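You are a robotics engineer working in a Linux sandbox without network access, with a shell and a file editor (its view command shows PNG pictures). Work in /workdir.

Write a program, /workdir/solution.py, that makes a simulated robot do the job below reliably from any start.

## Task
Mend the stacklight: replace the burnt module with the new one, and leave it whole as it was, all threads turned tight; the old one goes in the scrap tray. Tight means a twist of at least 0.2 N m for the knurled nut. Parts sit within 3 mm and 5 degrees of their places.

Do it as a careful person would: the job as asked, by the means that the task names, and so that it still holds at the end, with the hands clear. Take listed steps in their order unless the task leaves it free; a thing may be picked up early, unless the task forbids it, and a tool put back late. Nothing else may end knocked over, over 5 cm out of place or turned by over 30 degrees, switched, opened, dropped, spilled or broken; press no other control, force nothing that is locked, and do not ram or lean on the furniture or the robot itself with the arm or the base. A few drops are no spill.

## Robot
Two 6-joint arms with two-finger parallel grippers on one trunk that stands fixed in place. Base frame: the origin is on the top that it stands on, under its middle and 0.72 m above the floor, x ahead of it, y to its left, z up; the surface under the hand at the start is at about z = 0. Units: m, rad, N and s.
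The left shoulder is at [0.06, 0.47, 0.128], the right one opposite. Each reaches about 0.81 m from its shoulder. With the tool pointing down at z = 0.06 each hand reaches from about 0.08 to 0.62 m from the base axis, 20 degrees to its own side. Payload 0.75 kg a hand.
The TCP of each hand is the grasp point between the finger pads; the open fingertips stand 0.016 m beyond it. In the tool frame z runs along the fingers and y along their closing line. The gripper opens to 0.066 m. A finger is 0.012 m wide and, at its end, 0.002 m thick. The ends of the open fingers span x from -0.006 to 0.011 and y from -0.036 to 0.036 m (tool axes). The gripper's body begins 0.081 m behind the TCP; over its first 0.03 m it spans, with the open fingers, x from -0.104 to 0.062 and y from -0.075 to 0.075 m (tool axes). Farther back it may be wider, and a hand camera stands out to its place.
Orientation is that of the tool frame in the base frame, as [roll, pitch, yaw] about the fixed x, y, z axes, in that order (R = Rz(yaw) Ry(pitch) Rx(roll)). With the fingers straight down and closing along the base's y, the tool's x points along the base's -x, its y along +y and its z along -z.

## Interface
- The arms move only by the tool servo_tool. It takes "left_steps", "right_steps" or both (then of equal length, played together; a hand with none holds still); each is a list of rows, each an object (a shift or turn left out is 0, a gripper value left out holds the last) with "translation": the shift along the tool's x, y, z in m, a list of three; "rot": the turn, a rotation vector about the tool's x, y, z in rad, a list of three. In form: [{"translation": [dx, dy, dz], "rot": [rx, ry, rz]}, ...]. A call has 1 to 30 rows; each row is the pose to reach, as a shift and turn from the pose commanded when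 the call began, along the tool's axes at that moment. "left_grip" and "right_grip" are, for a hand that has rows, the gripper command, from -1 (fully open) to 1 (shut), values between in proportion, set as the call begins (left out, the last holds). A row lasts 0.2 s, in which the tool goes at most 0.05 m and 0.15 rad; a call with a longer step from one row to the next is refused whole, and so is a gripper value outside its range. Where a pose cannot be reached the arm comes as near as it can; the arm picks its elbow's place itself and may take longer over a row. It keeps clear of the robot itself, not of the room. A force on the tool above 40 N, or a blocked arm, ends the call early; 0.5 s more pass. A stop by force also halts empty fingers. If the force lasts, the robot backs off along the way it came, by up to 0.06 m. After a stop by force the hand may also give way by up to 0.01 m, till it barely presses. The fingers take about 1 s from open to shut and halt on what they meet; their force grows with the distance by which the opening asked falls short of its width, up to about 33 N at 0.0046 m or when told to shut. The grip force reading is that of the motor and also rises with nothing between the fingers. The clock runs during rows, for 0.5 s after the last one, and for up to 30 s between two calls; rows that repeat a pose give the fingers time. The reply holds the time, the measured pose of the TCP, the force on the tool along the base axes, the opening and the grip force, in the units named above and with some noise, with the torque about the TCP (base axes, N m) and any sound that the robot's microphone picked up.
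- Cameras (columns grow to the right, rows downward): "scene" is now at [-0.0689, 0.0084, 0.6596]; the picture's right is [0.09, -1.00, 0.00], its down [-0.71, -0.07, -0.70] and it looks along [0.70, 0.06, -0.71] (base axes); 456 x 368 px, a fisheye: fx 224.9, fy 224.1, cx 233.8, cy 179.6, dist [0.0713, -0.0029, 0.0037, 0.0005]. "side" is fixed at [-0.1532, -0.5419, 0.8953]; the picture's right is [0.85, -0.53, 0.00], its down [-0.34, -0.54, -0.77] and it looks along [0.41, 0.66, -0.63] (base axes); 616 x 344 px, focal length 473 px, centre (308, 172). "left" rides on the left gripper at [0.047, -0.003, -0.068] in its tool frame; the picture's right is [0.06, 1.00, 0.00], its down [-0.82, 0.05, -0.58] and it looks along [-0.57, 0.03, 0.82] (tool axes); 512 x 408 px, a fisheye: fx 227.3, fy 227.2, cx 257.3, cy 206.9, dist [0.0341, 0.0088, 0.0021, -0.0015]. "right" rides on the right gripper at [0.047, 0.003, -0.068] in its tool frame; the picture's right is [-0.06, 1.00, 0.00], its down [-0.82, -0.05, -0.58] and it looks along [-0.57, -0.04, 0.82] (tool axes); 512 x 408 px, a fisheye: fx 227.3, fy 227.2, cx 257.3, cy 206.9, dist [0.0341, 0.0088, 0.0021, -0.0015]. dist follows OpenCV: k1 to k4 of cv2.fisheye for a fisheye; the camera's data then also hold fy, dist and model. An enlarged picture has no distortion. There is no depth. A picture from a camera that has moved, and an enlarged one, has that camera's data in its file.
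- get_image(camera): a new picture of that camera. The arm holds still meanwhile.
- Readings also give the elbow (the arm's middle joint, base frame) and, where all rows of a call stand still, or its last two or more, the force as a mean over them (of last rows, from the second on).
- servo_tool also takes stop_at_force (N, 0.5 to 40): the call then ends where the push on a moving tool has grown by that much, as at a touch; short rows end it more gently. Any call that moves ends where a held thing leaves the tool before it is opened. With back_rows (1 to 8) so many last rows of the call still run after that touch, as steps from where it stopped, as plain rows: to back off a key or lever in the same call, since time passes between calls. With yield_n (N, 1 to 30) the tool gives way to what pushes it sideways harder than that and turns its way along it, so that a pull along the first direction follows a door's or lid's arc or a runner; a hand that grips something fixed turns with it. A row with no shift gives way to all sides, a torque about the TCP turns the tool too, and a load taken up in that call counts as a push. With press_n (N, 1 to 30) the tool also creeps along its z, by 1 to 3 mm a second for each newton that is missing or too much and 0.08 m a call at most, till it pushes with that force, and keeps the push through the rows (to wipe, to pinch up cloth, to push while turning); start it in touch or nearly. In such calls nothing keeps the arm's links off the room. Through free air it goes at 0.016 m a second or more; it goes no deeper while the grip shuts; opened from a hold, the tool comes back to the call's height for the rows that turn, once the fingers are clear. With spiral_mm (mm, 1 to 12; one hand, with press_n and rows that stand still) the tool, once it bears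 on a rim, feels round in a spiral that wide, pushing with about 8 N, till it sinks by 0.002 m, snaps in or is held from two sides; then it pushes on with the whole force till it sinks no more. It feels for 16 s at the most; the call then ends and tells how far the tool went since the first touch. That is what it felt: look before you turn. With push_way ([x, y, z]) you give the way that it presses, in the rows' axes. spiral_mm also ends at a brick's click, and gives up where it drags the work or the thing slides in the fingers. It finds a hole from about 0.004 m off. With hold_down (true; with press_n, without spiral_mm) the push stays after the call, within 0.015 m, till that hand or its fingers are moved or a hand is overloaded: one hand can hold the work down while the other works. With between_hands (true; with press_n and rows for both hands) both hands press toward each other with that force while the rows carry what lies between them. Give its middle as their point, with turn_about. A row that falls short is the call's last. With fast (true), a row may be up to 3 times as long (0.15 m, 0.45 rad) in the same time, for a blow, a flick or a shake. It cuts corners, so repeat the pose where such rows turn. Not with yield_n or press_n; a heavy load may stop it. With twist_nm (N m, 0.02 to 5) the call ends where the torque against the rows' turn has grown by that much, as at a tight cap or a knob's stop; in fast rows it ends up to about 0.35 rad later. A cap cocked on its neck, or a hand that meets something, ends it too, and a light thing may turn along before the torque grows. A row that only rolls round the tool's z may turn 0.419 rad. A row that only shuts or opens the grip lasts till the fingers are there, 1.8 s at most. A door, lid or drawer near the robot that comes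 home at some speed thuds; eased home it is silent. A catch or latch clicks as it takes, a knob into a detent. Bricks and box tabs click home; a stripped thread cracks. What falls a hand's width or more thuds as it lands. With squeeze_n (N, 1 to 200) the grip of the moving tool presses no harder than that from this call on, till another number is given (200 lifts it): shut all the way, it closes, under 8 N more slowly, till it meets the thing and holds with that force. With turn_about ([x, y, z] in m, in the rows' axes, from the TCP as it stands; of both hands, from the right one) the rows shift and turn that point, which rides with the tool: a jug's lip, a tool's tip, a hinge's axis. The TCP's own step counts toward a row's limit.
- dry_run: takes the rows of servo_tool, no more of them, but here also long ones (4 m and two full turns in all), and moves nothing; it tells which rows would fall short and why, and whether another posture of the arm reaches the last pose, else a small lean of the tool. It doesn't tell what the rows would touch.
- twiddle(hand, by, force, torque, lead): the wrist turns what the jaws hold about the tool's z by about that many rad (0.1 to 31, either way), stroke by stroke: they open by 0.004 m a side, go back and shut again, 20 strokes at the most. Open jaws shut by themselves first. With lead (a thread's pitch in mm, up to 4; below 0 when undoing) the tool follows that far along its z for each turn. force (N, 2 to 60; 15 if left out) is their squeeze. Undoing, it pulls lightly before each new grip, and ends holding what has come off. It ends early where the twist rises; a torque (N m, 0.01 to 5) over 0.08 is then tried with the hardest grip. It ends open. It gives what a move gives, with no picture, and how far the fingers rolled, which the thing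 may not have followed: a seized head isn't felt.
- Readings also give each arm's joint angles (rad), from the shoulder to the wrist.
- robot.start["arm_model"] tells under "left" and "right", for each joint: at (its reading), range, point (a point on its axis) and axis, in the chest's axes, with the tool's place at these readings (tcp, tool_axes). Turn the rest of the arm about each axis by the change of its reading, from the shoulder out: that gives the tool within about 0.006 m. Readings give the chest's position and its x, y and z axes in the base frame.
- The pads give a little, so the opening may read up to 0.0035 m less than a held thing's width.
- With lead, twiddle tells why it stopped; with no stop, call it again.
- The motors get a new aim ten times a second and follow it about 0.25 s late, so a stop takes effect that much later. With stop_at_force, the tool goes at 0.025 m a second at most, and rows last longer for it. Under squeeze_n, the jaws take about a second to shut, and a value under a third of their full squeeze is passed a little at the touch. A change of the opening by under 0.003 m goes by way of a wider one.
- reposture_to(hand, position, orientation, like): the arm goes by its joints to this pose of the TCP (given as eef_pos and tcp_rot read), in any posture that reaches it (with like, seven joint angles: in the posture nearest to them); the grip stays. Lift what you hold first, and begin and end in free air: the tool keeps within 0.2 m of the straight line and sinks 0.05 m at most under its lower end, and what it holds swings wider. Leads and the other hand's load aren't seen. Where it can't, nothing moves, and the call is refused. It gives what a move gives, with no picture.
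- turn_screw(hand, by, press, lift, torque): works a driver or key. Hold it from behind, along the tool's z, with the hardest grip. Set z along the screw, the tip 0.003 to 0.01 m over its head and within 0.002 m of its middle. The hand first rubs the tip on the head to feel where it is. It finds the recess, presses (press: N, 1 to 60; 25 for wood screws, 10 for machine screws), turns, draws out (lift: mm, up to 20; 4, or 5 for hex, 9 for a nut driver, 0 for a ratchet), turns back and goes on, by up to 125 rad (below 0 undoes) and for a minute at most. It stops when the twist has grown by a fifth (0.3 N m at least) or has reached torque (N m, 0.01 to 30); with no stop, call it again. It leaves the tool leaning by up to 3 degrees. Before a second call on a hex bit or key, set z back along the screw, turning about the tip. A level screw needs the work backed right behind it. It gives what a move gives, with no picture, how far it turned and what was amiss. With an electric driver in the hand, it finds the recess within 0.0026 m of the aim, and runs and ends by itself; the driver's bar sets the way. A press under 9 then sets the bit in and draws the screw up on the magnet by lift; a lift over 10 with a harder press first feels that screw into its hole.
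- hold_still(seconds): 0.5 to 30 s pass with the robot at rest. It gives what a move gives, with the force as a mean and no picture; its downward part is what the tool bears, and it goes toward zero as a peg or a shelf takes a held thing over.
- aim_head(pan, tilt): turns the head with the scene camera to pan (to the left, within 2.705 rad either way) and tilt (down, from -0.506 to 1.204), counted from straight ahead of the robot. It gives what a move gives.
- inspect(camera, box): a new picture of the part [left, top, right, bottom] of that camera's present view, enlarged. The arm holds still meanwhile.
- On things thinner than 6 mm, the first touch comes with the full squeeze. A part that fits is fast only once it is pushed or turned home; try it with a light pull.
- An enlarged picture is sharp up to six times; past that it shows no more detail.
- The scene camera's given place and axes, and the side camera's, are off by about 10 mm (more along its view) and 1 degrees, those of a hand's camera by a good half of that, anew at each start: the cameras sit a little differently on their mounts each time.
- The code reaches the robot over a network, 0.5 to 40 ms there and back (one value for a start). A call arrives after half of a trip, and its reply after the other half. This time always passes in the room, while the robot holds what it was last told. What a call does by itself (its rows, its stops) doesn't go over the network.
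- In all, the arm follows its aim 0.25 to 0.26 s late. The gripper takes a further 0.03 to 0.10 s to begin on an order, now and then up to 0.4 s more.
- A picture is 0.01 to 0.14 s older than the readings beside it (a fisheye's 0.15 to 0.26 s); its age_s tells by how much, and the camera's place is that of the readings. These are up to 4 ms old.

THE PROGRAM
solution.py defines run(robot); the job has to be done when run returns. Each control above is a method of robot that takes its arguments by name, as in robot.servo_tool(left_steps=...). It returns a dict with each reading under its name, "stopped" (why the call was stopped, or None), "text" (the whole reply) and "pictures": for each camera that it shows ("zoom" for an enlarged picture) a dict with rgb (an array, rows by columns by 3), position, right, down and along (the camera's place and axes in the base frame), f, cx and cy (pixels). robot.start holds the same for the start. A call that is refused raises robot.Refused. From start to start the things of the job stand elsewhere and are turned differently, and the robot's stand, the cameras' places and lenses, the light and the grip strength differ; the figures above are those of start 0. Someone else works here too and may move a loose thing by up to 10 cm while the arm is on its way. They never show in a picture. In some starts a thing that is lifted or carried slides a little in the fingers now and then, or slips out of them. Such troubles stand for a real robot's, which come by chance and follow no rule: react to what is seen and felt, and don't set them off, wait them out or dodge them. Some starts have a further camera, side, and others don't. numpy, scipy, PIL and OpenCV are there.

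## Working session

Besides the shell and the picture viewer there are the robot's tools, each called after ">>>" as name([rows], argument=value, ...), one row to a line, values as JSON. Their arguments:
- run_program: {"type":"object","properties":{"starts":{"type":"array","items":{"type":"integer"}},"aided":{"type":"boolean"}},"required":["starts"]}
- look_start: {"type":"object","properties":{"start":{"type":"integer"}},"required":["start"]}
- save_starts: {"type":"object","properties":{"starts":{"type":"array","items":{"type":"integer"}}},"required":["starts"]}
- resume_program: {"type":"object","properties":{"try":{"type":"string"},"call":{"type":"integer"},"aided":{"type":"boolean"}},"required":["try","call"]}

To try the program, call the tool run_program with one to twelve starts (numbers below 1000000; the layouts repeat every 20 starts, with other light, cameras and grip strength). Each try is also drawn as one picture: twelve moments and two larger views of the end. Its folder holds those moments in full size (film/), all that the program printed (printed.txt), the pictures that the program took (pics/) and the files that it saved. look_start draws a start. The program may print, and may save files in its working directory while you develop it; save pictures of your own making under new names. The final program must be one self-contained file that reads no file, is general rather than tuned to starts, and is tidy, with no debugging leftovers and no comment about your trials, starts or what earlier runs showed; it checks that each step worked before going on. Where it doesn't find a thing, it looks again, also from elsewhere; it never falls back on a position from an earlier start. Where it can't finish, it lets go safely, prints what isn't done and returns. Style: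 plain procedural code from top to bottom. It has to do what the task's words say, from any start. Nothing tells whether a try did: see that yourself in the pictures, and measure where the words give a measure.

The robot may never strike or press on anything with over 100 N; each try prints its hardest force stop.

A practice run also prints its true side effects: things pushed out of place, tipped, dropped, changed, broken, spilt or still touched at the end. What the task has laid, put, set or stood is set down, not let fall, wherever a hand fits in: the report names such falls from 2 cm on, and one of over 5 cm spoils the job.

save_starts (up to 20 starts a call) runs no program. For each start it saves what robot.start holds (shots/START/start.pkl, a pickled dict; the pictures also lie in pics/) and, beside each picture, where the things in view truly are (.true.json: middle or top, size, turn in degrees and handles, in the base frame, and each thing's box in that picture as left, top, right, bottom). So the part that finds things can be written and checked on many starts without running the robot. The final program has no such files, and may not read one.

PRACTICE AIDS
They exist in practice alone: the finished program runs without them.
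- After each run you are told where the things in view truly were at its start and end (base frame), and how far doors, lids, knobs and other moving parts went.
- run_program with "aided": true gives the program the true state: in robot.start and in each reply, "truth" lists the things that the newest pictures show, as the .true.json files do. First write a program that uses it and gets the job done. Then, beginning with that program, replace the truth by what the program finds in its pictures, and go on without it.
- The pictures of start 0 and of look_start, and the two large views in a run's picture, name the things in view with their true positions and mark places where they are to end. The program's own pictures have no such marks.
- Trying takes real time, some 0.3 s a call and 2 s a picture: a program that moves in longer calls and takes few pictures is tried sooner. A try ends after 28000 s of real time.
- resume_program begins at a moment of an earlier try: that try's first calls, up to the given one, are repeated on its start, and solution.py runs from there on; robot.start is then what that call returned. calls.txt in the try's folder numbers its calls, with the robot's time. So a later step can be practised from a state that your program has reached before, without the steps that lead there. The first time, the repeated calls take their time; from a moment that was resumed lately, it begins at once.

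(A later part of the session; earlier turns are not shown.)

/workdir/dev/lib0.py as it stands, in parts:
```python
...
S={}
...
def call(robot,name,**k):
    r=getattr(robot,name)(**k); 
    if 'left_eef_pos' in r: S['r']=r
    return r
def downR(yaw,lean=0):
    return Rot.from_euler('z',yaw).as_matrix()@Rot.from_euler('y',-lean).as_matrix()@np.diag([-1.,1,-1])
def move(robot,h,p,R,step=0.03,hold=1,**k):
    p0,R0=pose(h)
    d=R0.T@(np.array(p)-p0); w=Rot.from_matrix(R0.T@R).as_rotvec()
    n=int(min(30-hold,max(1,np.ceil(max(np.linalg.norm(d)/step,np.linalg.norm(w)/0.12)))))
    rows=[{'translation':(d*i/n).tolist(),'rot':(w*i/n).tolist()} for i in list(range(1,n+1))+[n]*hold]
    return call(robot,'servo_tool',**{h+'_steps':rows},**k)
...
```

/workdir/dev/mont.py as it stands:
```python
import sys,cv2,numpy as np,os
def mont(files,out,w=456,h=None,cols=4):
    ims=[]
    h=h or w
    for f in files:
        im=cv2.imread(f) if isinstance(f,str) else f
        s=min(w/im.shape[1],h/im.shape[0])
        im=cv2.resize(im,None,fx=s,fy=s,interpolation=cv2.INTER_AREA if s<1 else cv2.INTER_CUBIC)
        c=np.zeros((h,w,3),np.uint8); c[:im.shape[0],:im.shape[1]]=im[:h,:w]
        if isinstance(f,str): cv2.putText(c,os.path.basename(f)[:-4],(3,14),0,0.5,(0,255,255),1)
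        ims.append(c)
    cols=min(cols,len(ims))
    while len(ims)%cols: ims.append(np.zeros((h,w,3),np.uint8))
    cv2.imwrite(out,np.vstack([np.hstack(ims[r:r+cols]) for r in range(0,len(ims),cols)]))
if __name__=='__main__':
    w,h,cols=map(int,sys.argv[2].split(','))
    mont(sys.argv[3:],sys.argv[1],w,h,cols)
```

View /workdir/dev/m.png

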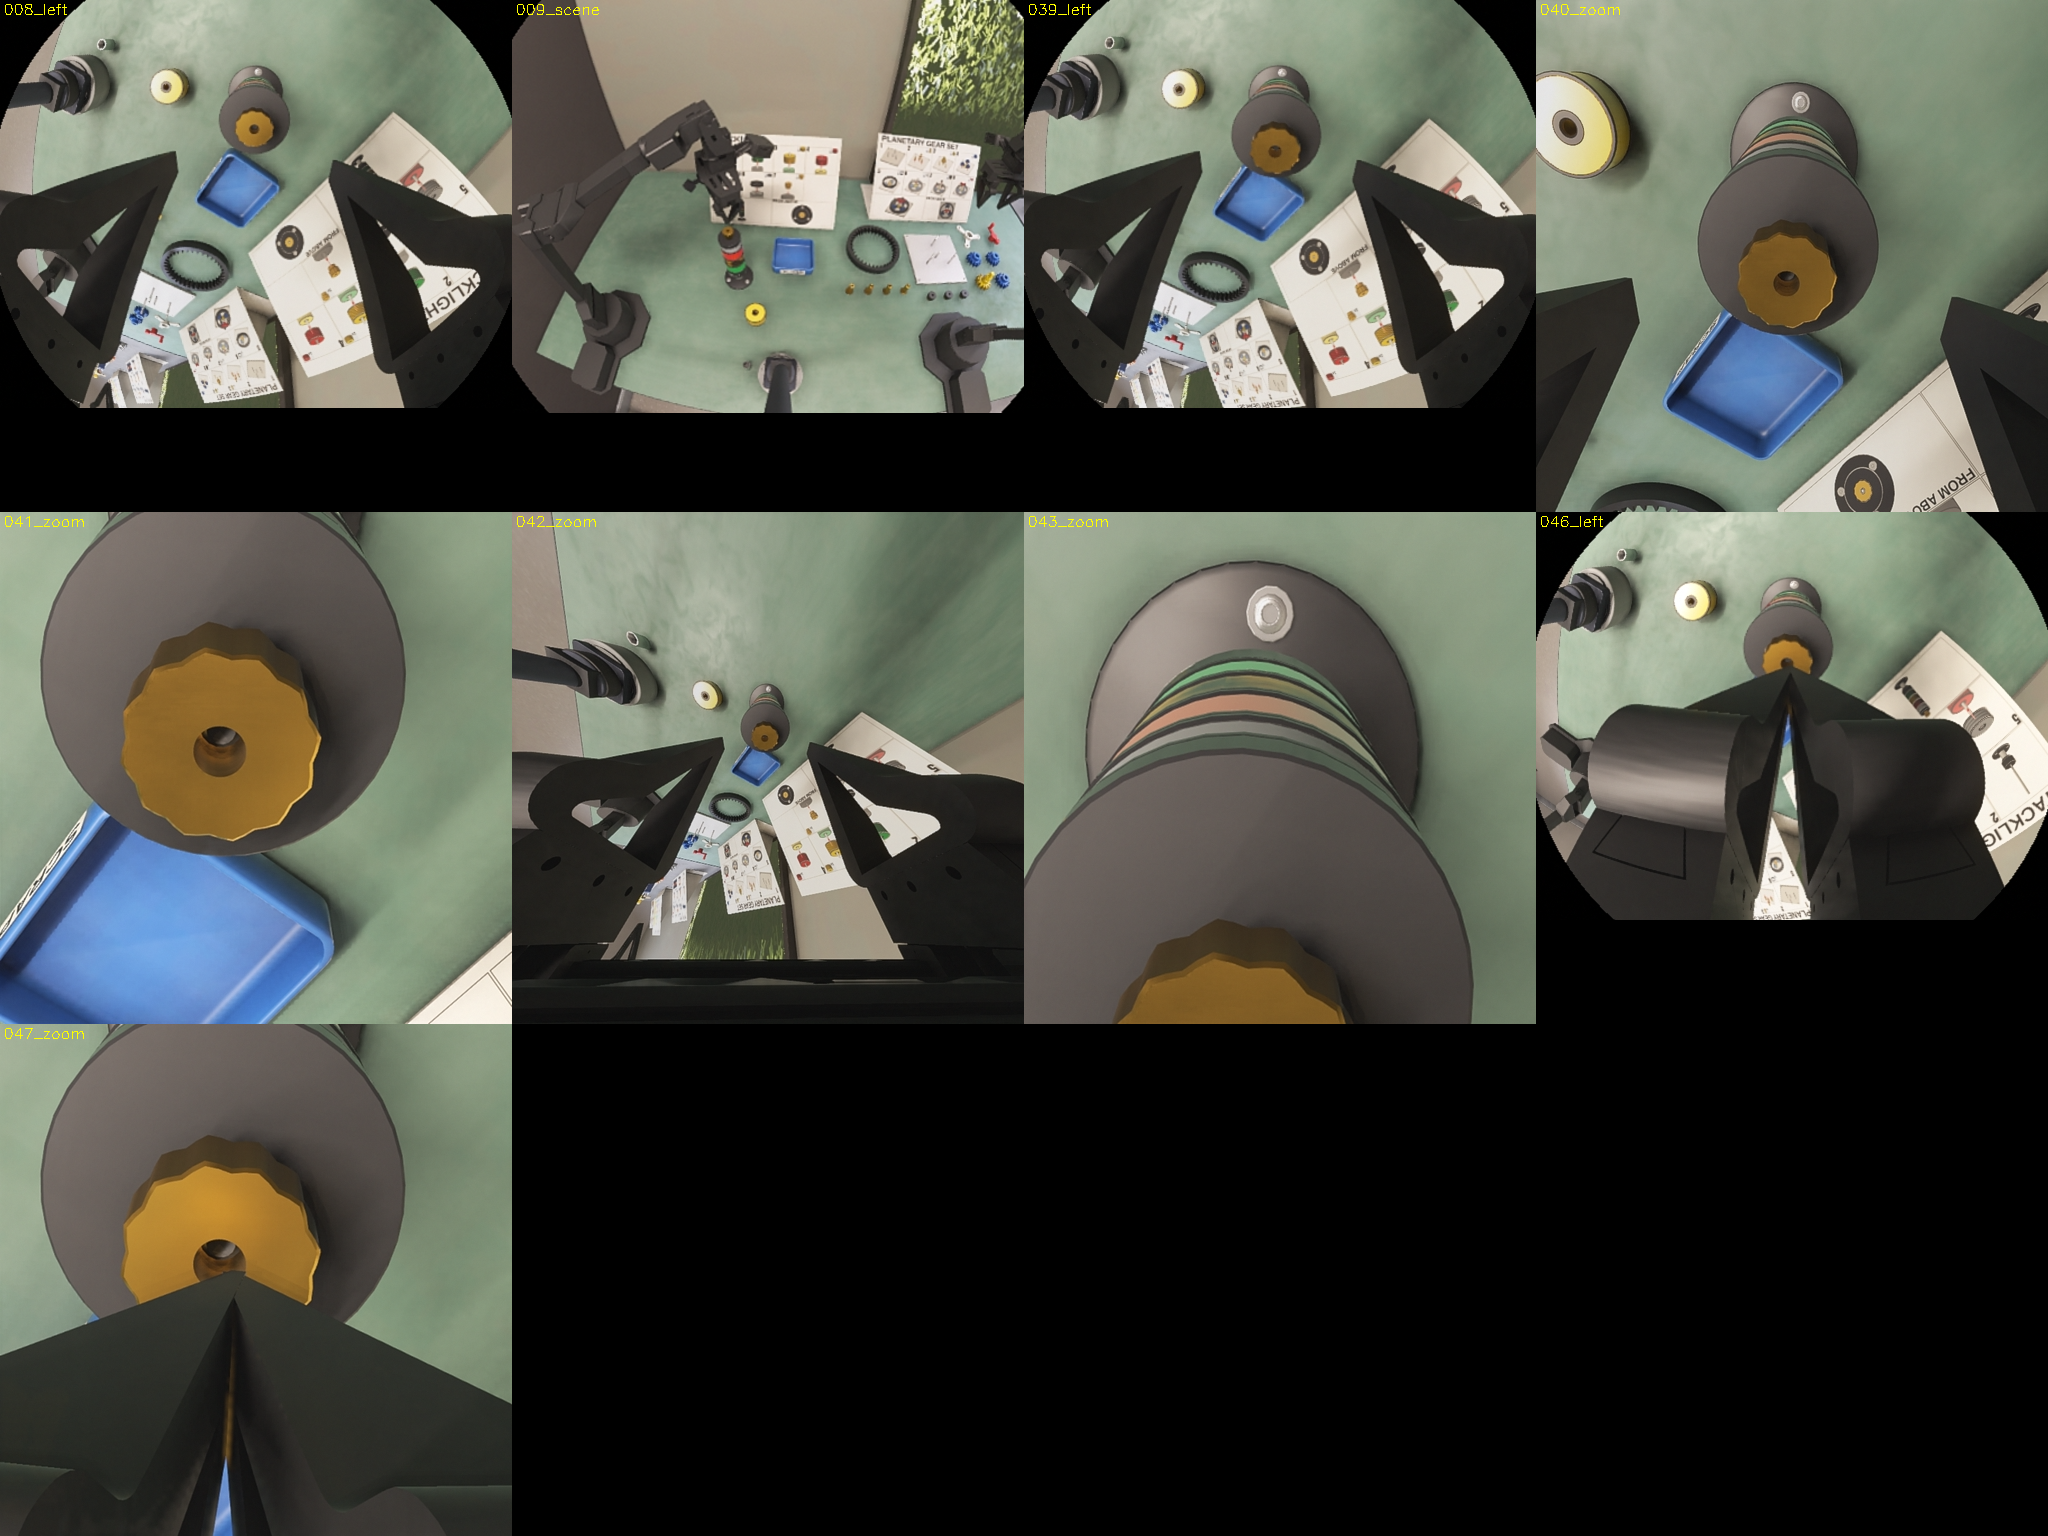

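```bash
cd /workdir; cat > dev/vis0.py <<'E'
import numpy as np, cv2, json
from scipy.spatial.transform import Rotation as Rot
from scipy.optimize import least_squares
from scipy.ndimage import map_coordinates
np.set_printoptions(precision=4,suppress=True,linewidth=160)
def load(f):
    p=json.load(open(f.replace('.png','.json'))); p={k:(np.array(v) if isinstance(v,list) else v) for k,v in p.items()}
    p['rgb']=cv2.imread(f)[:,:,::-1].copy(); return p
def project(pic,P):
    d=np.atleast_2d(P)-pic['position']; x,y,z=d@pic['right'],d@pic['down'],d@pic['along']
    if pic.get('model')=='fisheye':
        r=np.hypot(x,y); th=np.arctan2(r,z); k=pic['dist']
        td=th*(1+k[0]*th**2+k[1]*th**4+k[2]*th**6+k[3]*th**8); s=td/np.maximum(r,1e-12)
        return np.c_[pic['cx']+pic['f']*x*s,pic['cy']+pic['fy']*y*s]
    return np.c_[pic['cx']+pic['f']*x/z,pic['cy']+pic['f']*y/z]
def ring(c,R,r,z,a):
    return c+np.c_[r*np.cos(a),r*np.sin(a),np.full(len(a),z)]@R.T
def draw(pic,c,R,circles,scale=2):
    im=cv2.resize(pic['rgb'][:,:,::-1],None,fx=scale,fy=scale,interpolation=cv2.INTER_CUBIC)
    a=np.linspace(0,2*np.pi,90)
    for r,z in circles:
        for u in project(pic,ring(c,R,r,z,a)):
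            if np.all(np.abs(u)<5000): cv2.circle(im,tuple(np.round((u*scale-0.5)*16).astype(int)),12,(255,0,255),-1,cv2.LINE_AA,4)
    return im
E
cat > dev/t1.py <<'E'
from vis0 import *
p=load('runs/003_start0/pics/040_zoom.png')
c=np.array([0.266,0.14,0]); R=np.eye(3)
a=draw(p,c,R,[(0.027,0.199),(0.013,0.221),(0.04,0.004)],1.5)
p=load('runs/002_start0/pics/004_zoom.png')
b=draw(p,c,R,[(0.027,0.199),(0.013,0.221),(0.04,0.004)],3)[:768,500:1300]
cv2.imwrite('dev/m.png',np.hstack([a,b]))
E
PYTHONPATH=dev python3 dev/t1.py
```

```text
Traceback (most recent call last):
  File "/workdir/dev/t1.py", line 1, in <module>
    from vis0 import *
  File "/workdir/dev/vis0.py", line 1, in <module>
    import numpy as np, cv2, json
ModuleNotFoundError: No module named 'cv2'
```

View /workdir/dev/m.png

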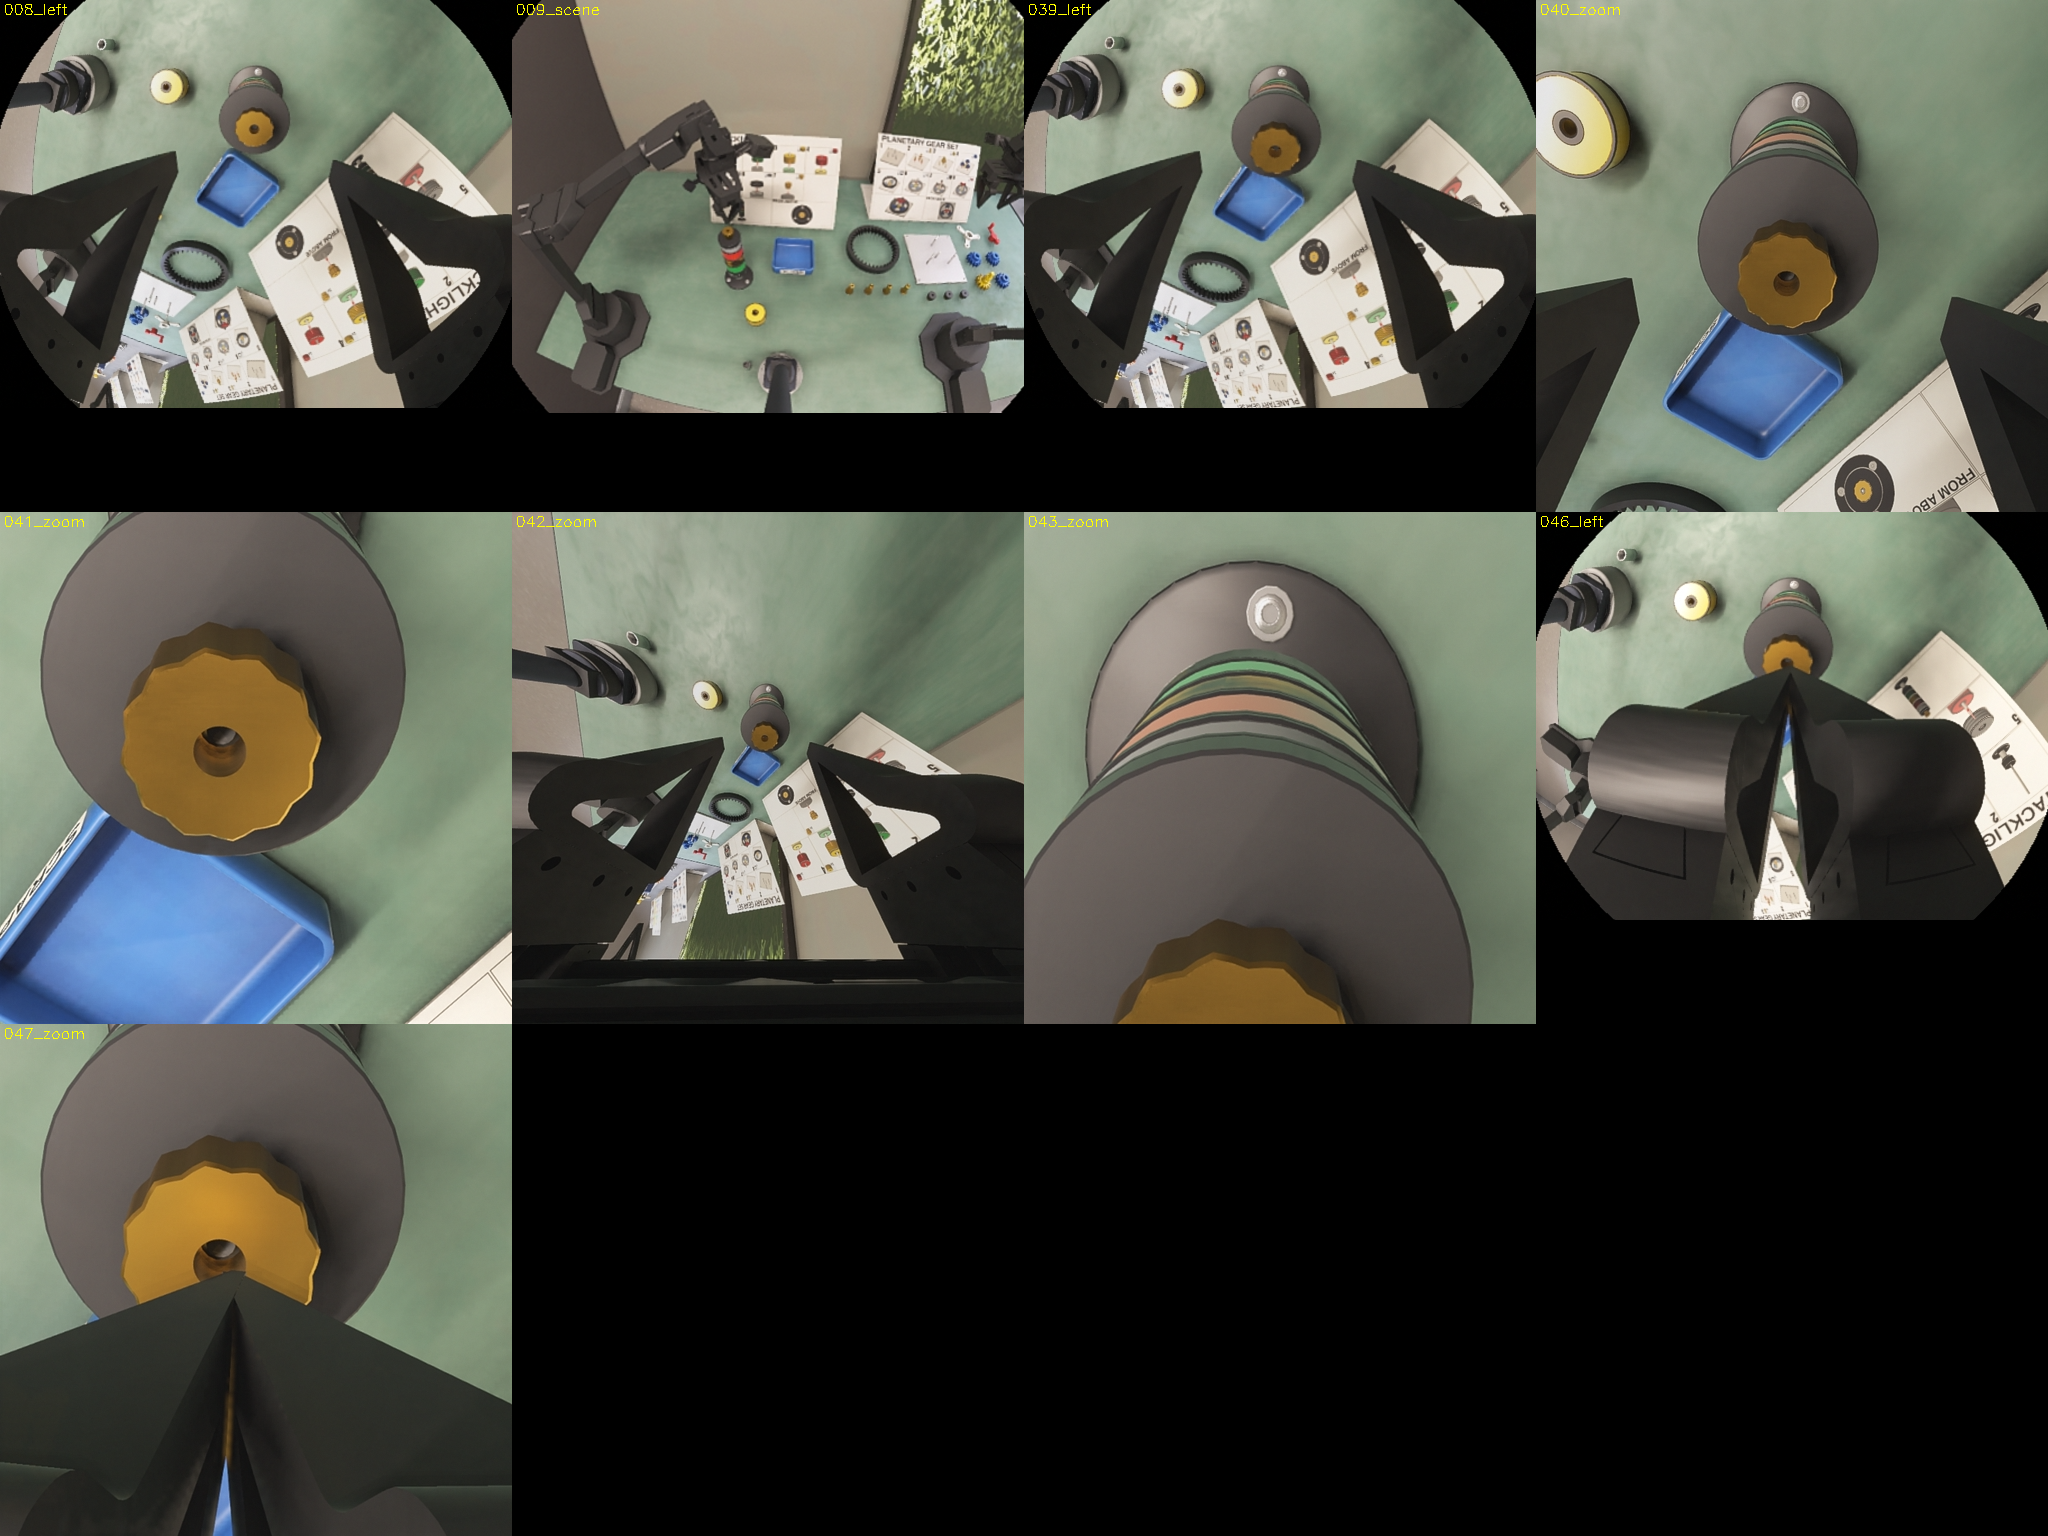

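```bash
cd /workdir; python3 dev/t1.py && echo ok
```

```text
ok
```

View /workdir/dev/m.png

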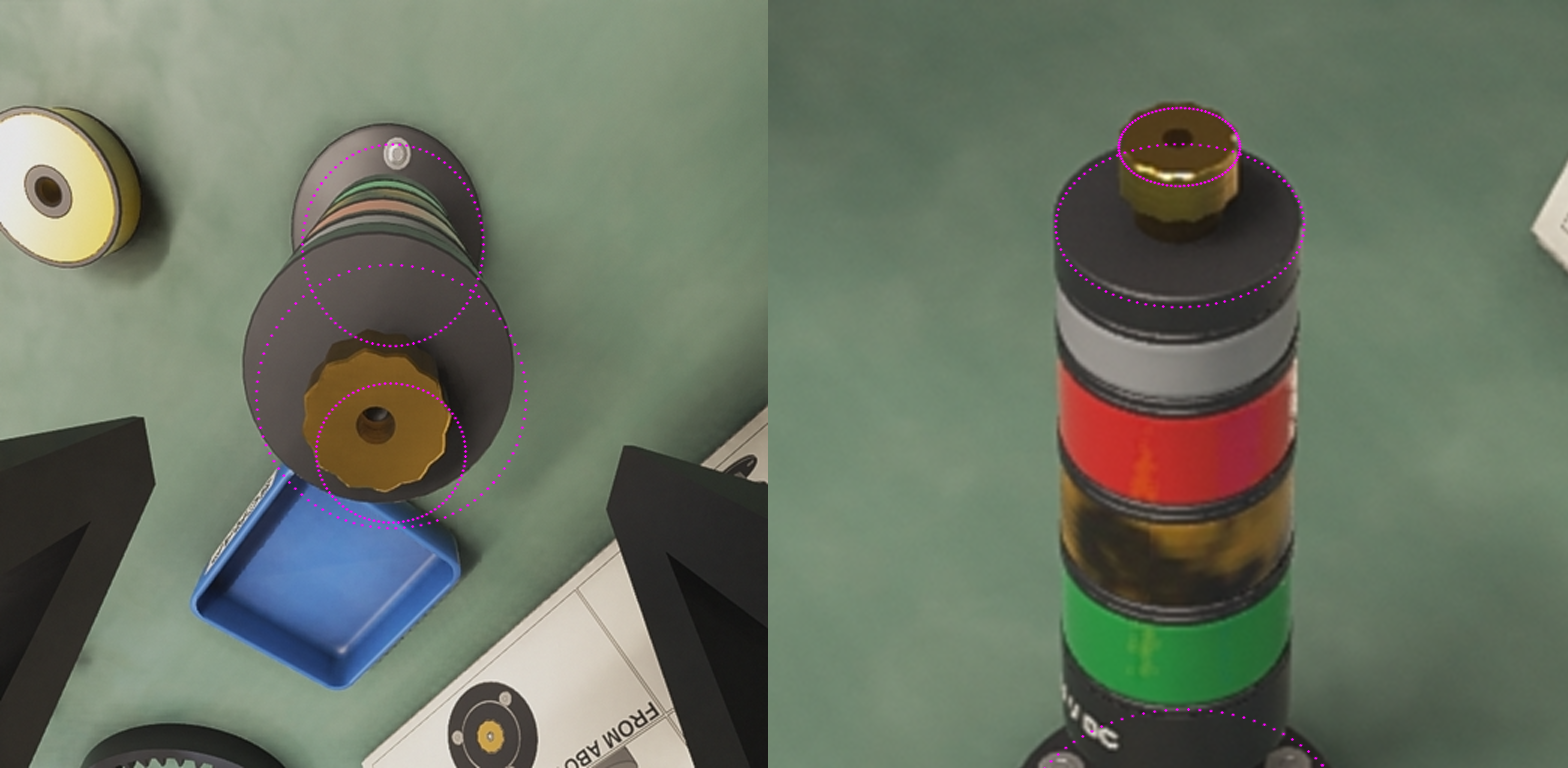

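```bash
cd /workdir; cat >> dev/lib0.py <<'E'
LOG=[]
def snap(robot,cam,box,tag):
    r=robot.inspect(camera=cam,box=[int(b) for b in box]); p=r['pictures']['zoom']
    LOG.append((tag,p,{k:v for k,v in S['r'].items() if k not in('pictures','text')})); return p
def dump(): pickle.dump(LOG,open('log.pkl','wb'))
def goto(robot,h,p,R,n=3):
    for i in range(n): move(robot,h,p,R)
E
cat dev/lib0.py > solution.py; cat >> solution.py <<'E'
def run(robot):
    S['r']=robot.start
    h='left'
    snap(robot,'left',[150,70,360,280],'fingers')
    snap(robot,'right',[150,70,360,280],'rfingers')
    st=np.array([t['centre'] for t in robot.start['truth'] if t['name']=='green module'][0]); st[2]=0
    yaw=np.arctan2(st[1]-0.47,st[0]-0.06)
    R=downR(yaw); p=st+[0,0,0.26]
    move(robot,h,p+[0,0,0.04],R)
    box=[185,50,325,190]
    for a in (0,-40,-80,-120,-40,0,40,80,120,0):
        R=downR(yaw+np.radians(a)); goto(robot,h,p,R,2); snap(robot,h,box,f'roll{a}')
    for d in ([1,0,0],[-1,0,0],[0,1,0],[0,-1,0],[0,0,1],[0,0,-0.7]):
        move(robot,h,p+R@np.array(d)*-0.02,R); goto(robot,h,p,R,1); snap(robot,h,box,f'from{d}')
    for z in (0.29,0.32):
        goto(robot,h,st+[0,0,z],R,2); snap(robot,h,box,f'z{z}')
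    dump()
E
```

```text
(no output)
```

>>> run_program(starts=[0,8], aided=true)

```text
start 0: the program ran to its end; ended at 49 s after 57 calls; force stops 0; side effects: none; picture: runs/004_start0/film.png
truly, at the start (base frame, m): green module middle [0.266, 0.14, 0.086], turned -90.0 degrees; new module middle [0.15, 0.075, 0.016], turned 59.0 degrees; red module middle [0.266, 0.14, 0.15], turned -90.0 degrees; buzzer module middle [0.266, 0.14, 0.177], turned -90.0 degrees; stacklight cover middle [0.266, 0.14, 0.193], turned -90.0 degrees; knurled nut middle [0.266, 0.14, 0.21], turned -90.0 degrees; burnt module middle [0.266, 0.14, 0.118], turned -90.0 degrees; scrap tray top [0.341, -0.015, 0.004], turned -90.0 degrees; thumb nut middle [0.216, -0.43, 0.011], turned -90.0 degrees; flanged bush middle [0.241, -0.348, 0.018], turned -90.0 degrees; flanged bush middle [0.241, -0.292, 0.018], turned -90.0 degrees; ring gear middle [0.386, -0.27, 0.012], turned -90.0 degrees; gear set leaflet middle [0.615, -0.49, 0.133], turned -90.0 degrees; flanged bush middle [0.241, -0.236, 0.018], turned -90.0 degrees; flanged bush middle [0.241, -0.18, 0.018], turned -90.0 degrees; stacklight leaflet middle [0.559, 0.063, 0.133], turned -90.0 degrees
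truly, at the end (base frame, m): green module middle [0.266, 0.14, 0.086], turned -90.0 degrees; new module middle [0.15, 0.075, 0.016], turned 59.0 degrees; red module middle [0.266, 0.14, 0.15], turned -90.0 degrees; buzzer module middle [0.266, 0.14, 0.177], turned -90.0 degrees; stacklight cover middle [0.266, 0.14, 0.193], turned -90.0 degrees; knurled nut middle [0.266, 0.14, 0.21], turned -90.0 degrees; burnt module middle [0.266, 0.14, 0.118], turned -90.0 degrees; scrap tray top [0.341, -0.015, 0.004], turned -90.0 degrees; thumb nut middle [0.216, -0.43, 0.011], turned -90.0 degrees; flanged bush middle [0.241, -0.348, 0.018], turned -90.0 degrees; scrap tray middle [0.341, -0.015, 0.018], turned -90.0 degrees; flanged bush middle [0.241, -0.292, 0.018], turned -90.0 degrees; stacklight leaflet middle [0.559, 0.063, 0.133], turned -90.0 degrees; ring gear middle [0.386, -0.27, 0.012], turned -90.0 degrees; gear set leaflet middle [0.615, -0.49, 0.133], turned -90.0 degrees; flanged bush middle [0.241, -0.236, 0.018], turned -90.0 degrees

start 8: the program ran to its end; ended at 50 s after 57 calls; force stops 0; side effects: none; picture: runs/004_start8/film.png
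truly, at the start (base frame, m): green module middle [0.316, 0.24, 0.086], turned -90.0 degrees; new module middle [0.184, 0.086, 0.016], turned -101.0 degrees; red module middle [0.316, 0.24, 0.15], turned -90.0 degrees; buzzer module middle [0.316, 0.24, 0.177], turned -90.0 degrees; stacklight cover middle [0.316, 0.24, 0.193], turned -90.0 degrees; knurled nut middle [0.316, 0.24, 0.21], turned -90.0 degrees; burnt module middle [0.316, 0.24, 0.118], turned -90.0 degrees; scrap tray top [0.391, 0.085, 0.004], turned -90.0 degrees; thumb nut middle [0.266, -0.33, 0.011], turned -90.0 degrees; flanged bush middle [0.291, -0.248, 0.018], turned -90.0 degrees; flanged bush middle [0.291, -0.192, 0.018], turned -90.0 degrees; socket middle [0.066, 0.18, 0.014], turned -96.0 degrees; gear set leaflet middle [0.665, -0.39, 0.133], turned -90.0 degrees
truly, at the end (base frame, m): green module middle [0.316, 0.24, 0.086], turned -90.0 degrees; new module middle [0.184, 0.086, 0.016], turned -101.0 degrees; red module middle [0.316, 0.24, 0.15], turned -90.0 degrees; buzzer module middle [0.316, 0.24, 0.177], turned -90.0 degrees; stacklight cover middle [0.316, 0.24, 0.193], turned -90.0 degrees; knurled nut middle [0.316, 0.24, 0.21], turned -90.0 degrees; burnt module middle [0.316, 0.24, 0.118], turned -90.0 degrees; scrap tray top [0.391, 0.085, 0.004], turned -90.0 degrees; thumb nut middle [0.266, -0.33, 0.011], turned -90.0 degrees; scrap tray middle [0.391, 0.085, 0.018], turned -90.0 degrees; stacklight leaflet middle [0.586, 0.147, 0.133], turned -89.0 degrees; flanged bush middle [0.291, -0.248, 0.018], turned -90.0 degrees; socket middle [0.066, 0.18, 0.014], turned -96.0 degrees; flanged bush middle [0.291, -0.192, 0.018], turned -90.0 degrees; gear set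 leaflet middle [0.665, -0.39, 0.133], turned -90.0 degrees; flanged bush middle [0.291, -0.08, 0.018], turned -90.0 degrees
```

```bash
cd /workdir; cat >> dev/vis0.py <<'E'
import pickle
def frame(axis):
    z=axis/np.linalg.norm(axis); x=np.cross([0,1.,0],z); x/=np.linalg.norm(x); return np.c_[x,np.cross(z,x),z]
def smooth(pic):
    if 'sm' not in pic: pic['sm']=cv2.GaussianBlur(np.sqrt(pic['rgb'].astype(np.float32))*16,(0,0),1.0)
    return pic['sm']
def profiles(pic,u,n,w):
    s=np.arange(-w-1,w+1.01,0.5); q=(u[:,None,:]+s[None,:,None]*n[:,None,:]-0.5).astype(np.float32)
    v=cv2.remap(smooth(pic),q[...,0],q[...,1],cv2.INTER_LINEAR,borderMode=cv2.BORDER_REPLICATE)
    g=np.linalg.norm(v[:,4:]-v[:,:-4],axis=2)/2
    return s[2:-2],g
def hidden(cam,P,c,R,solids):
    a=(cam-c)@R; b=(P-c)@R; out=np.zeros(len(P),bool)
    for r,z0,z1 in solids:
        t0=(z1-a[2])/(b[:,2]-a[2]); t1=np.minimum((z0-a[2])/(b[:,2]-a[2]),0.995)
        d=b[:,:2]-a[:2]; t=np.clip(-(d@a[:2])/np.sum(d*d,1),t0,np.maximum(t1,t0))
        out|=(t1>t0)&(np.linalg.norm(a[:2]+t[:,None]*d,axis=1)<r)
    return out
def fit(pic,c,R,circles,solids,reach=(25,12,6,3,2),zc=0.2):
    a=np.linspace(0,2*np.pi,120,endpoint=False)
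    L=np.vstack([ring(np.zeros(3),np.eye(3),r,z,a) for r,z in circles]); L2=np.vstack([ring(np.zeros(3),np.eye(3),r,z,a+0.01) for r,z in circles])
    piv=np.array([0,0,zc])
    def upd(x):
        R2=R@Rot.from_rotvec([x[3],x[4],0]).as_matrix(); return c+R@piv+x[:3]-R2@piv,R2
    for w in reach:
        P=c+L@R.T; u=project(pic,P); t=project(pic,c+L2@R.T)-u; t/=np.linalg.norm(t,axis=1)[:,None]; n=np.c_[t[:,1],-t[:,0]]
        H,W=pic['rgb'].shape[:2]
        ok=~hidden(pic['position'],P,c,R,solids)&(u[:,0]>3)&(u[:,0]<W-3)&(u[:,1]>3)&(u[:,1]<H-3)
        u,n,Lk=u[ok],n[ok],L[ok]
        s,g=profiles(pic,u,n,w); k=np.argmax(g*np.exp(-0.5*(s/w)**2),1); off=s[k]
        tgt=u+off[:,None]*n
        def res(x):
            c2,R2=upd(x); return np.r_[np.sum((project(pic,c2+Lk@R2.T)-tgt)*n,1),x[:3]/0.02,x[3:]/0.1]
        o=least_squares(res,np.zeros(5),loss='cauchy',f_scale=max(0.5,w/6),x_scale=[1e-3]*3+[1e-2]*2)
        c,R=upd(o.x)
    return c,R,np.median(np.abs(o.fun)),np.mean(np.abs(o.fun)<1)
E
cat > dev/t2.py <<'E'
from vis0 import *
import sys
from mont import mont
log=pickle.load(open(sys.argv[1]+'/log.pkl','rb')); st=np.array(eval(sys.argv[2]))
ims=[]
for tag,p,rd in log[2:]:
    tp=np.array(rd['left_eef_pos']); tR=Rot.from_euler('xyz',rd['left_tcp_rot']).as_matrix()
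    # init from brass blob
    hsv=cv2.cvtColor(p['rgb'],cv2.COLOR_RGB2HSV); m=((hsv[...,0]>10)&(hsv[...,0]<26)&(hsv[...,1]>130)).astype(np.uint8)
    m=cv2.morphologyEx(m,cv2.MORPH_OPEN,np.ones((9,9)))
    n,lab,stt,cen=cv2.connectedComponentsWithStats(m); u0=project(p,st+[0,0,0.217])[0]
    k=1+np.argmax(stt[1:,4]/(1+np.linalg.norm(cen[1:]-u0,axis=1)/30)); u=cen[k]
    d=p['along']+p['right']*(u[0]-p['cx'])/p['f']+p['down']*(u[1]-p['cy'])/p['f']
    P=p['position']+d*(0.217-p['position'][2])/d[2]; c=np.r_[P[:2],0]
    circ=[(0.027,0.1985),(0.042,0.003)]; sol=[(0.0275,0.05,0.198),(0.0135,0.199,0.221)]
    c,R,med,inl=fit(p,c,np.eye(3),circ,sol,(30,25,12,12,6,3,2))
    top=c+R@[0,0,0.2]
    print(f'{tag:16s} top err base',((top-st-[0,0,0.2])*1000).round(1),'tool',(tR.T@(top-st-[0,0,0.2])*1000).round(1),'axis deg base',np.degrees(R[:2,2]).round(2),'tool',np.degrees(tR.T@(R[:,2]-[0,0,1]))[:2].round(2),round(med,2),round(inl,2))
    ims.append(draw(p,c,R,circ+[(0.013,0.221)],1))
mont(ims[:8],'dev/m.png',400,400,4)
E
python3 dev/t2.py runs/004_start8 "[0.316,0.24,0]"; python3 dev/t2.py runs/004_start0 "[0.266,0.14,0]"
```

```text
roll0            top err base [-7.5  2.4  8.9] tool [ 7.2 -3.3 -8.9] axis deg base [0.6 1.6] tool [0.63 1.6 ] 0.03 0.98
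roll-40          top err base [-3.2  2.9  9. ] tool [ 3.3 -2.8 -9. ] axis deg base [0.52 1.62] tool [1.53 0.74] 0.03 0.94
roll-80          top err base [0.7 1.2 9.4] tool [ 1.4  0.1 -9.4] axis deg base [0.7  1.45] tool [ 1.6  -0.18] 0.04 0.96
roll-120         top err base [  1.2  -2.6 -20.7] tool [ 0.4  2.9 20.7] axis deg base [0.3  1.55] tool [ 0.77 -1.38] 0.55 0.61
roll-40          top err base [-3.   3.2  8.8] tool [ 3.7 -2.5 -8.8] axis deg base [0.55 1.56] tool [1.47 0.76] 0.08 0.95
roll0            top err base [-7.6  2.2  9. ] tool [ 7.2 -3.4 -8.9] axis deg base [0.58 1.63] tool [0.65 1.6 ] 0.03 0.97
roll40           top err base [-10.   -1.9   9.5] tool [ 9.9 -2.2 -9.5] axis deg base [0.39 1.48] tool [-0.33  1.49] 0.05 1.0
roll80           top err base [-9.9 -5.8  9. ] tool [11.4  1.5 -9. ] axis deg base [0.4  1.11] tool [-1.    0.62] 0.03 0.99
roll120          top err base [-6.8 -9.3  9. ] tool [10.5  4.8 -9. ] axis deg base [0.42 0.94] tool [-1.   -0.22] 0.06 0.95
roll0            top err base [-7.4  1.8  9.2] tool [ 6.8 -3.6 -9.2] axis deg base [0.57 1.59] tool [0.64 1.56] 0.1 0.99
from[1, 0, 0]    top err base [-7.6  2.4  8.3] tool [ 7.3 -3.3 -8.3] axis deg base [0.65 1.57] tool [0.56 1.6 ] 0.01 0.99
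from[-1, 0, 0]   top err base [-8.5  2.1 11.5] tool [  7.7  -4.1 -11.5] axis deg base [0.06 1.99] tool [1.28 1.52] 0.38 0.82
from[0, 1, 0]    top err base [-7.2  1.9  9.2] tool [ 6.6 -3.5 -9.2] axis deg base [0.54 1.65] tool [0.7  1.59] 0.05 1.0
from[0, -1, 0]   top err base [-7.8  2.   8.8] tool [ 7.1 -3.7 -8.8] axis deg base [0.52 1.54] tool [0.64 1.49] 0.07 0.92
from[0, 0, 1]    top err base [-7.8  2.3  7.2] tool [ 7.3 -3.6 -7.2] axis deg base [0.68 1.53] tool [0.53 1.59] 0.07 1.0
from[0, 0, -0.7] top err base [-7.6  2.   9. ] tool [ 7.1 -3.6 -9. ] axis deg base [0.61 1.63] tool [0.63 1.63] 0.06 0.98
z0.29            top err base [-8.1  1.2 -3.5] tool [ 6.8 -4.6  3.4] axis deg base [0.3  1.59] tool [0.84 1.38] 0.67 0.66
z0.32            top err base [-7.7  0.   9.3] tool [ 5.7 -5.1 -9.3] axis deg base [0.22 1.52] tool [0.86 1.27] 0.15 0.9
roll0            top err base [-4.8  2.8 -1.8] tool [ 4.9 -2.6  1.8] axis deg base [-0.22 -0.06] tool [ 0.07 -0.22] 0.03 0.96
roll-40          top err base [-2.6  4.1 -1.5] tool [ 3.7 -3.1  1.5] axis deg base [-0.37  0.03] tool [-0.03 -0.37] 0.06 0.97
roll-80          top err base [ 1.7  5.6 -6.2] tool [ 5.  -3.   6.2] axis deg base [-0.12  0.62] tool [ 0.32 -0.54] 0.64 0.64
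roll-120         top err base [ 2.7  1.8 -2.1] tool [ 2.8 -1.7  2.1] axis deg base [-0.29  0.21] tool [-0.28 -0.22] 0.29 0.91
roll-40          top err base [-2.2  4.4 -1.5] tool [ 4.  -2.8  1.5] axis deg base [-0.36  0.02] tool [-0.03 -0.36] 0.03 0.95
roll0            top err base [-5.1  2.6 -1.9] tool [ 4.9 -3.   2. ] axis deg base [-0.2  -0.02] tool [ 0.09 -0.18] 0.01 0.96
roll40           top err base [-5.8 -0.3 -1.8] tool [ 5.4 -2.1  1.8] axis deg base [-0.11 -0.12] tool [ 0.07 -0.15] 0.04 0.93
roll80           top err base [-4.5 -2.7 -1.3] tool [ 5.2 -0.8  1.3] axis deg base [-0.08  0.06] tool [0.05 0.08] 0.02 0.9
roll120          top err base [-2.  -4.5 -1.9] tool [ 4.9 -0.3  1.9] axis deg base [0.01 0.05] tool [-0.04  0.02] 0.05 0.95
roll0            top err base [-4.9  2.7 -2. ] tool [ 4.9 -2.8  2. ] axis deg base [-0.23 -0.06] tool [ 0.07 -0.22] 0.04 0.98
from[1, 0, 0]    top err base [-5.   3.3 -2.3] tool [ 5.4 -2.5  2.4] axis deg base [-0.13 -0.1 ] tool [-0.02 -0.16] 0.03 0.95
from[-1, 0, 0]   top err base [-5.9  3.9  1.1] tool [ 6.4 -2.9 -1.2] axis deg base [-0.6   0.45] tool [ 0.69 -0.27] 0.47 0.75
from[0, 1, 0]    top err base [-4.7  2.4 -1.7] tool [ 4.5 -2.7  1.7] axis deg base [-0.2  -0.05] tool [ 0.06 -0.2 ] 0.01 0.96
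from[0, -1, 0]   top err base [-4.8  2.9 -1.7] tool [ 5.  -2.6  1.7] axis deg base [-0.23 -0.03] tool [ 0.1  -0.22] 0.01 0.96
from[0, 0, 1]    top err base [-5.   2.6 -2.2] tool [ 4.8 -2.9  2.2] axis deg base [-0.23 -0.03] tool [ 0.1  -0.21] 0.02 0.96
from[0, 0, -0.7] top err base [-4.9  2.5 -0.2] tool [ 4.6 -2.9  0.2] axis deg base [-0.26  0.08] tool [ 0.2  -0.17] 0.02 0.96
z0.29            top err base [-4.9  2.8 -2.2] tool [ 5.  -2.7  2.1] axis deg base [-0.27 -0.05] tool [ 0.1  -0.25] 0.06 0.96
z0.32            top err base [-5.   3.2 -1.6] tool [ 5.4 -2.6  1.6] axis deg base [-0.3  -0.01] tool [ 0.15 -0.25] 0.05 0.92
```

View /workdir/dev/m.png

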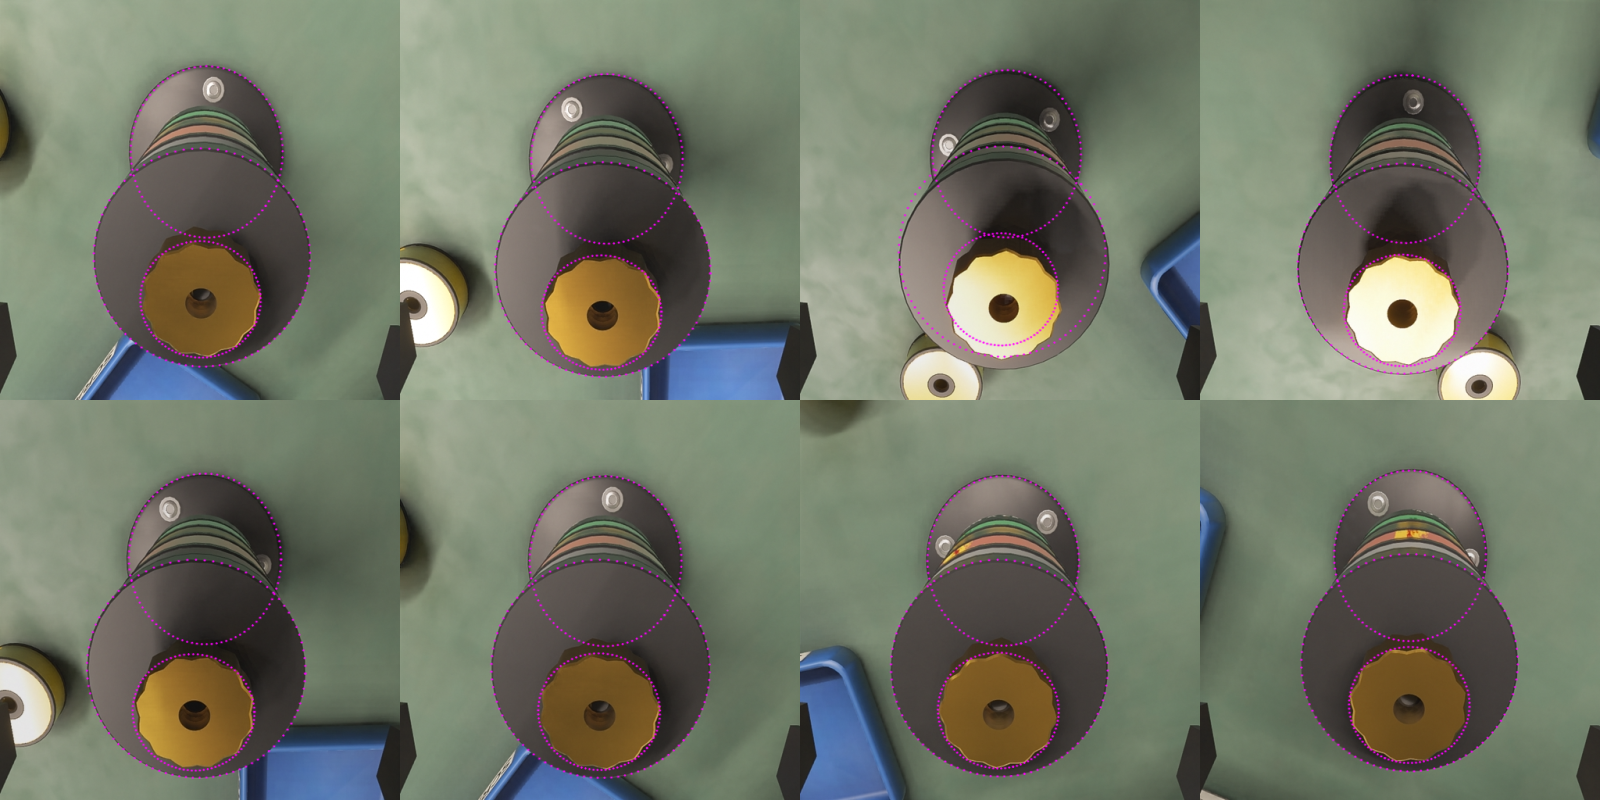

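```bash
cd /workdir; cat > dev/t3.py <<'E'
from vis0 import *
from mont import mont
ims=[]
for run in ('004_start0','004_start8'):
    log=pickle.load(open(f'runs/{run}/log.pkl','rb'))
    for tag,p,rd in log[:2]:
        im=(255*(p['rgb'][:,:,::-1]/255.)**0.6).astype(np.uint8)
        ims.append(im); print(tag,p['f'],p['cx'],p['cy'],rd['left_grip_width'])
mont(ims[:3],'dev/m.png',512,512,3)
E
python3 dev/t3.py
```

```text
fingers 457.8 262.4 341.6 0.0663
rfingers 457.8 262.4 341.6 0.0663
fingers 457.8 262.4 341.6 0.0659
rfingers 457.8 262.4 341.6 0.0659
```

View /workdir/dev/m.png

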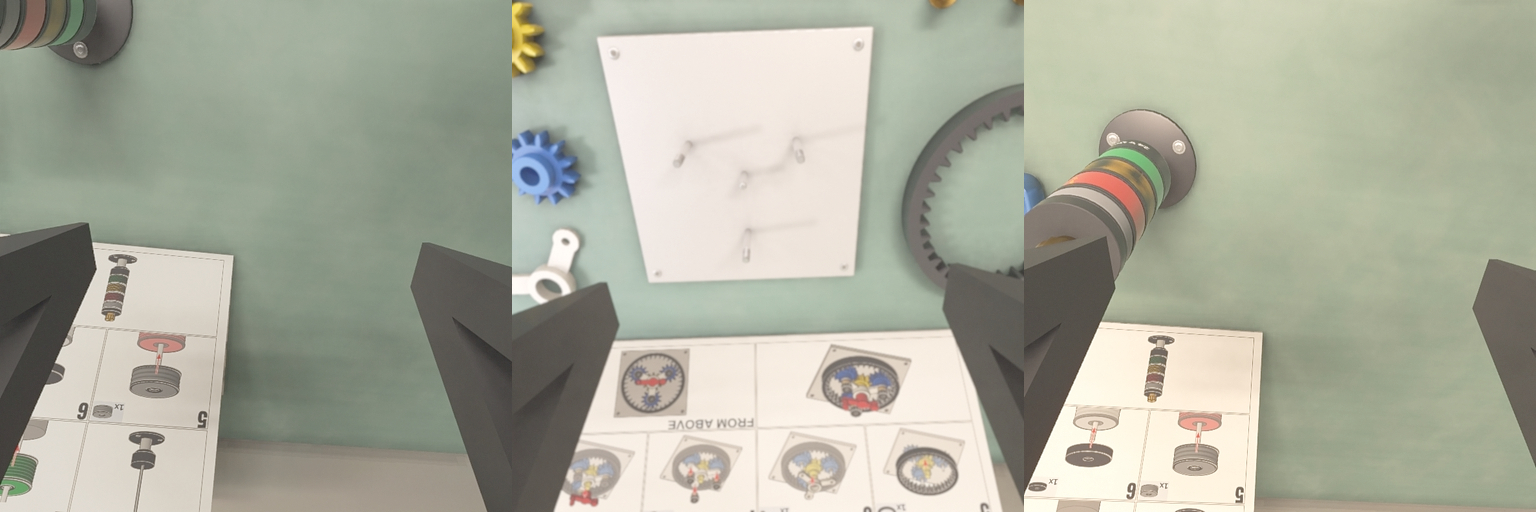

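```bash
cd /workdir; cat >> dev/lib0.py <<'E'
def tr(robot,*names):
    r=robot.get_image(camera='side')
    print('   truth',[(t['name'],t['centre'],t['yaw'],t['tilt']) for t in r['truth'] if any(n in t['name'] for n in names) and 'centre' in t])
def brief(h,tag):
    r=S['r']; extra=[l for l in r['text'].split('\n') if not l.startswith(('left_','right_','chest','head','t:','left joints','right joints'))]
    print(tag,'t',r['t'],r[h+'_eef_pos'],r[h+'_tcp_rot'],'F',r[h+'_force'],'T',r[h+'_torque'],'w',r[h+'_grip_width'],r[h+'_grasp_force'],'q6',r[h+'_joint angles'][6],'|',r['stopped'],extra)
def grip(robot,h,g,n=1,**k): return call(robot,'servo_tool',**{h+'_steps':[{}]*n,h+'_grip':g},**k)
E
cat dev/lib0.py > solution.py; cat >> solution.py <<'E'
def run(robot):
    S['r']=robot.start
    h='left'
    st=np.array([0.266,0.14,0])
    goto(robot,h,[0.25,0.33,0.12],downR(-0.6),2)
    for g in (-1,-0.5,0,0.5,0.9,-1):
        grip(robot,h,g,2); brief(h,f'g{g}'); snap(robot,h,[150,100,360,310],f'fing{g}')
    goto(robot,h,[0.25,0.33,0.3],downR(-0.6),1)
    yaw=np.arctan2(st[1]-0.47,st[0]-0.06)
    R=downR(yaw); p=st+[0,0.001,0.26]
    goto(robot,h,p+[0,0,0.03],R,1); goto(robot,h,p,R,2)
    grip(robot,h,-0.3)
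    p[2]=0.219; goto(robot,h,p,R,3); brief(h,'at nut')
    snap(robot,h,[170,50,350,260],'atnut'); snap(robot,'side',[260,130,350,230],'side')
    for i in range(4):
        r=call(robot,'twiddle',hand=h,by=-12.0,lead=-1.0,force=20); brief(h,'tw'); tr(robot,'knurled','cover')
        if r[h+'_grip_width']<0.028: break
    snap(robot,h,[170,50,350,260],'after'); snap(robot,'side',[260,130,350,230],'side')
    dump()
E
```

```text
(no output)
```

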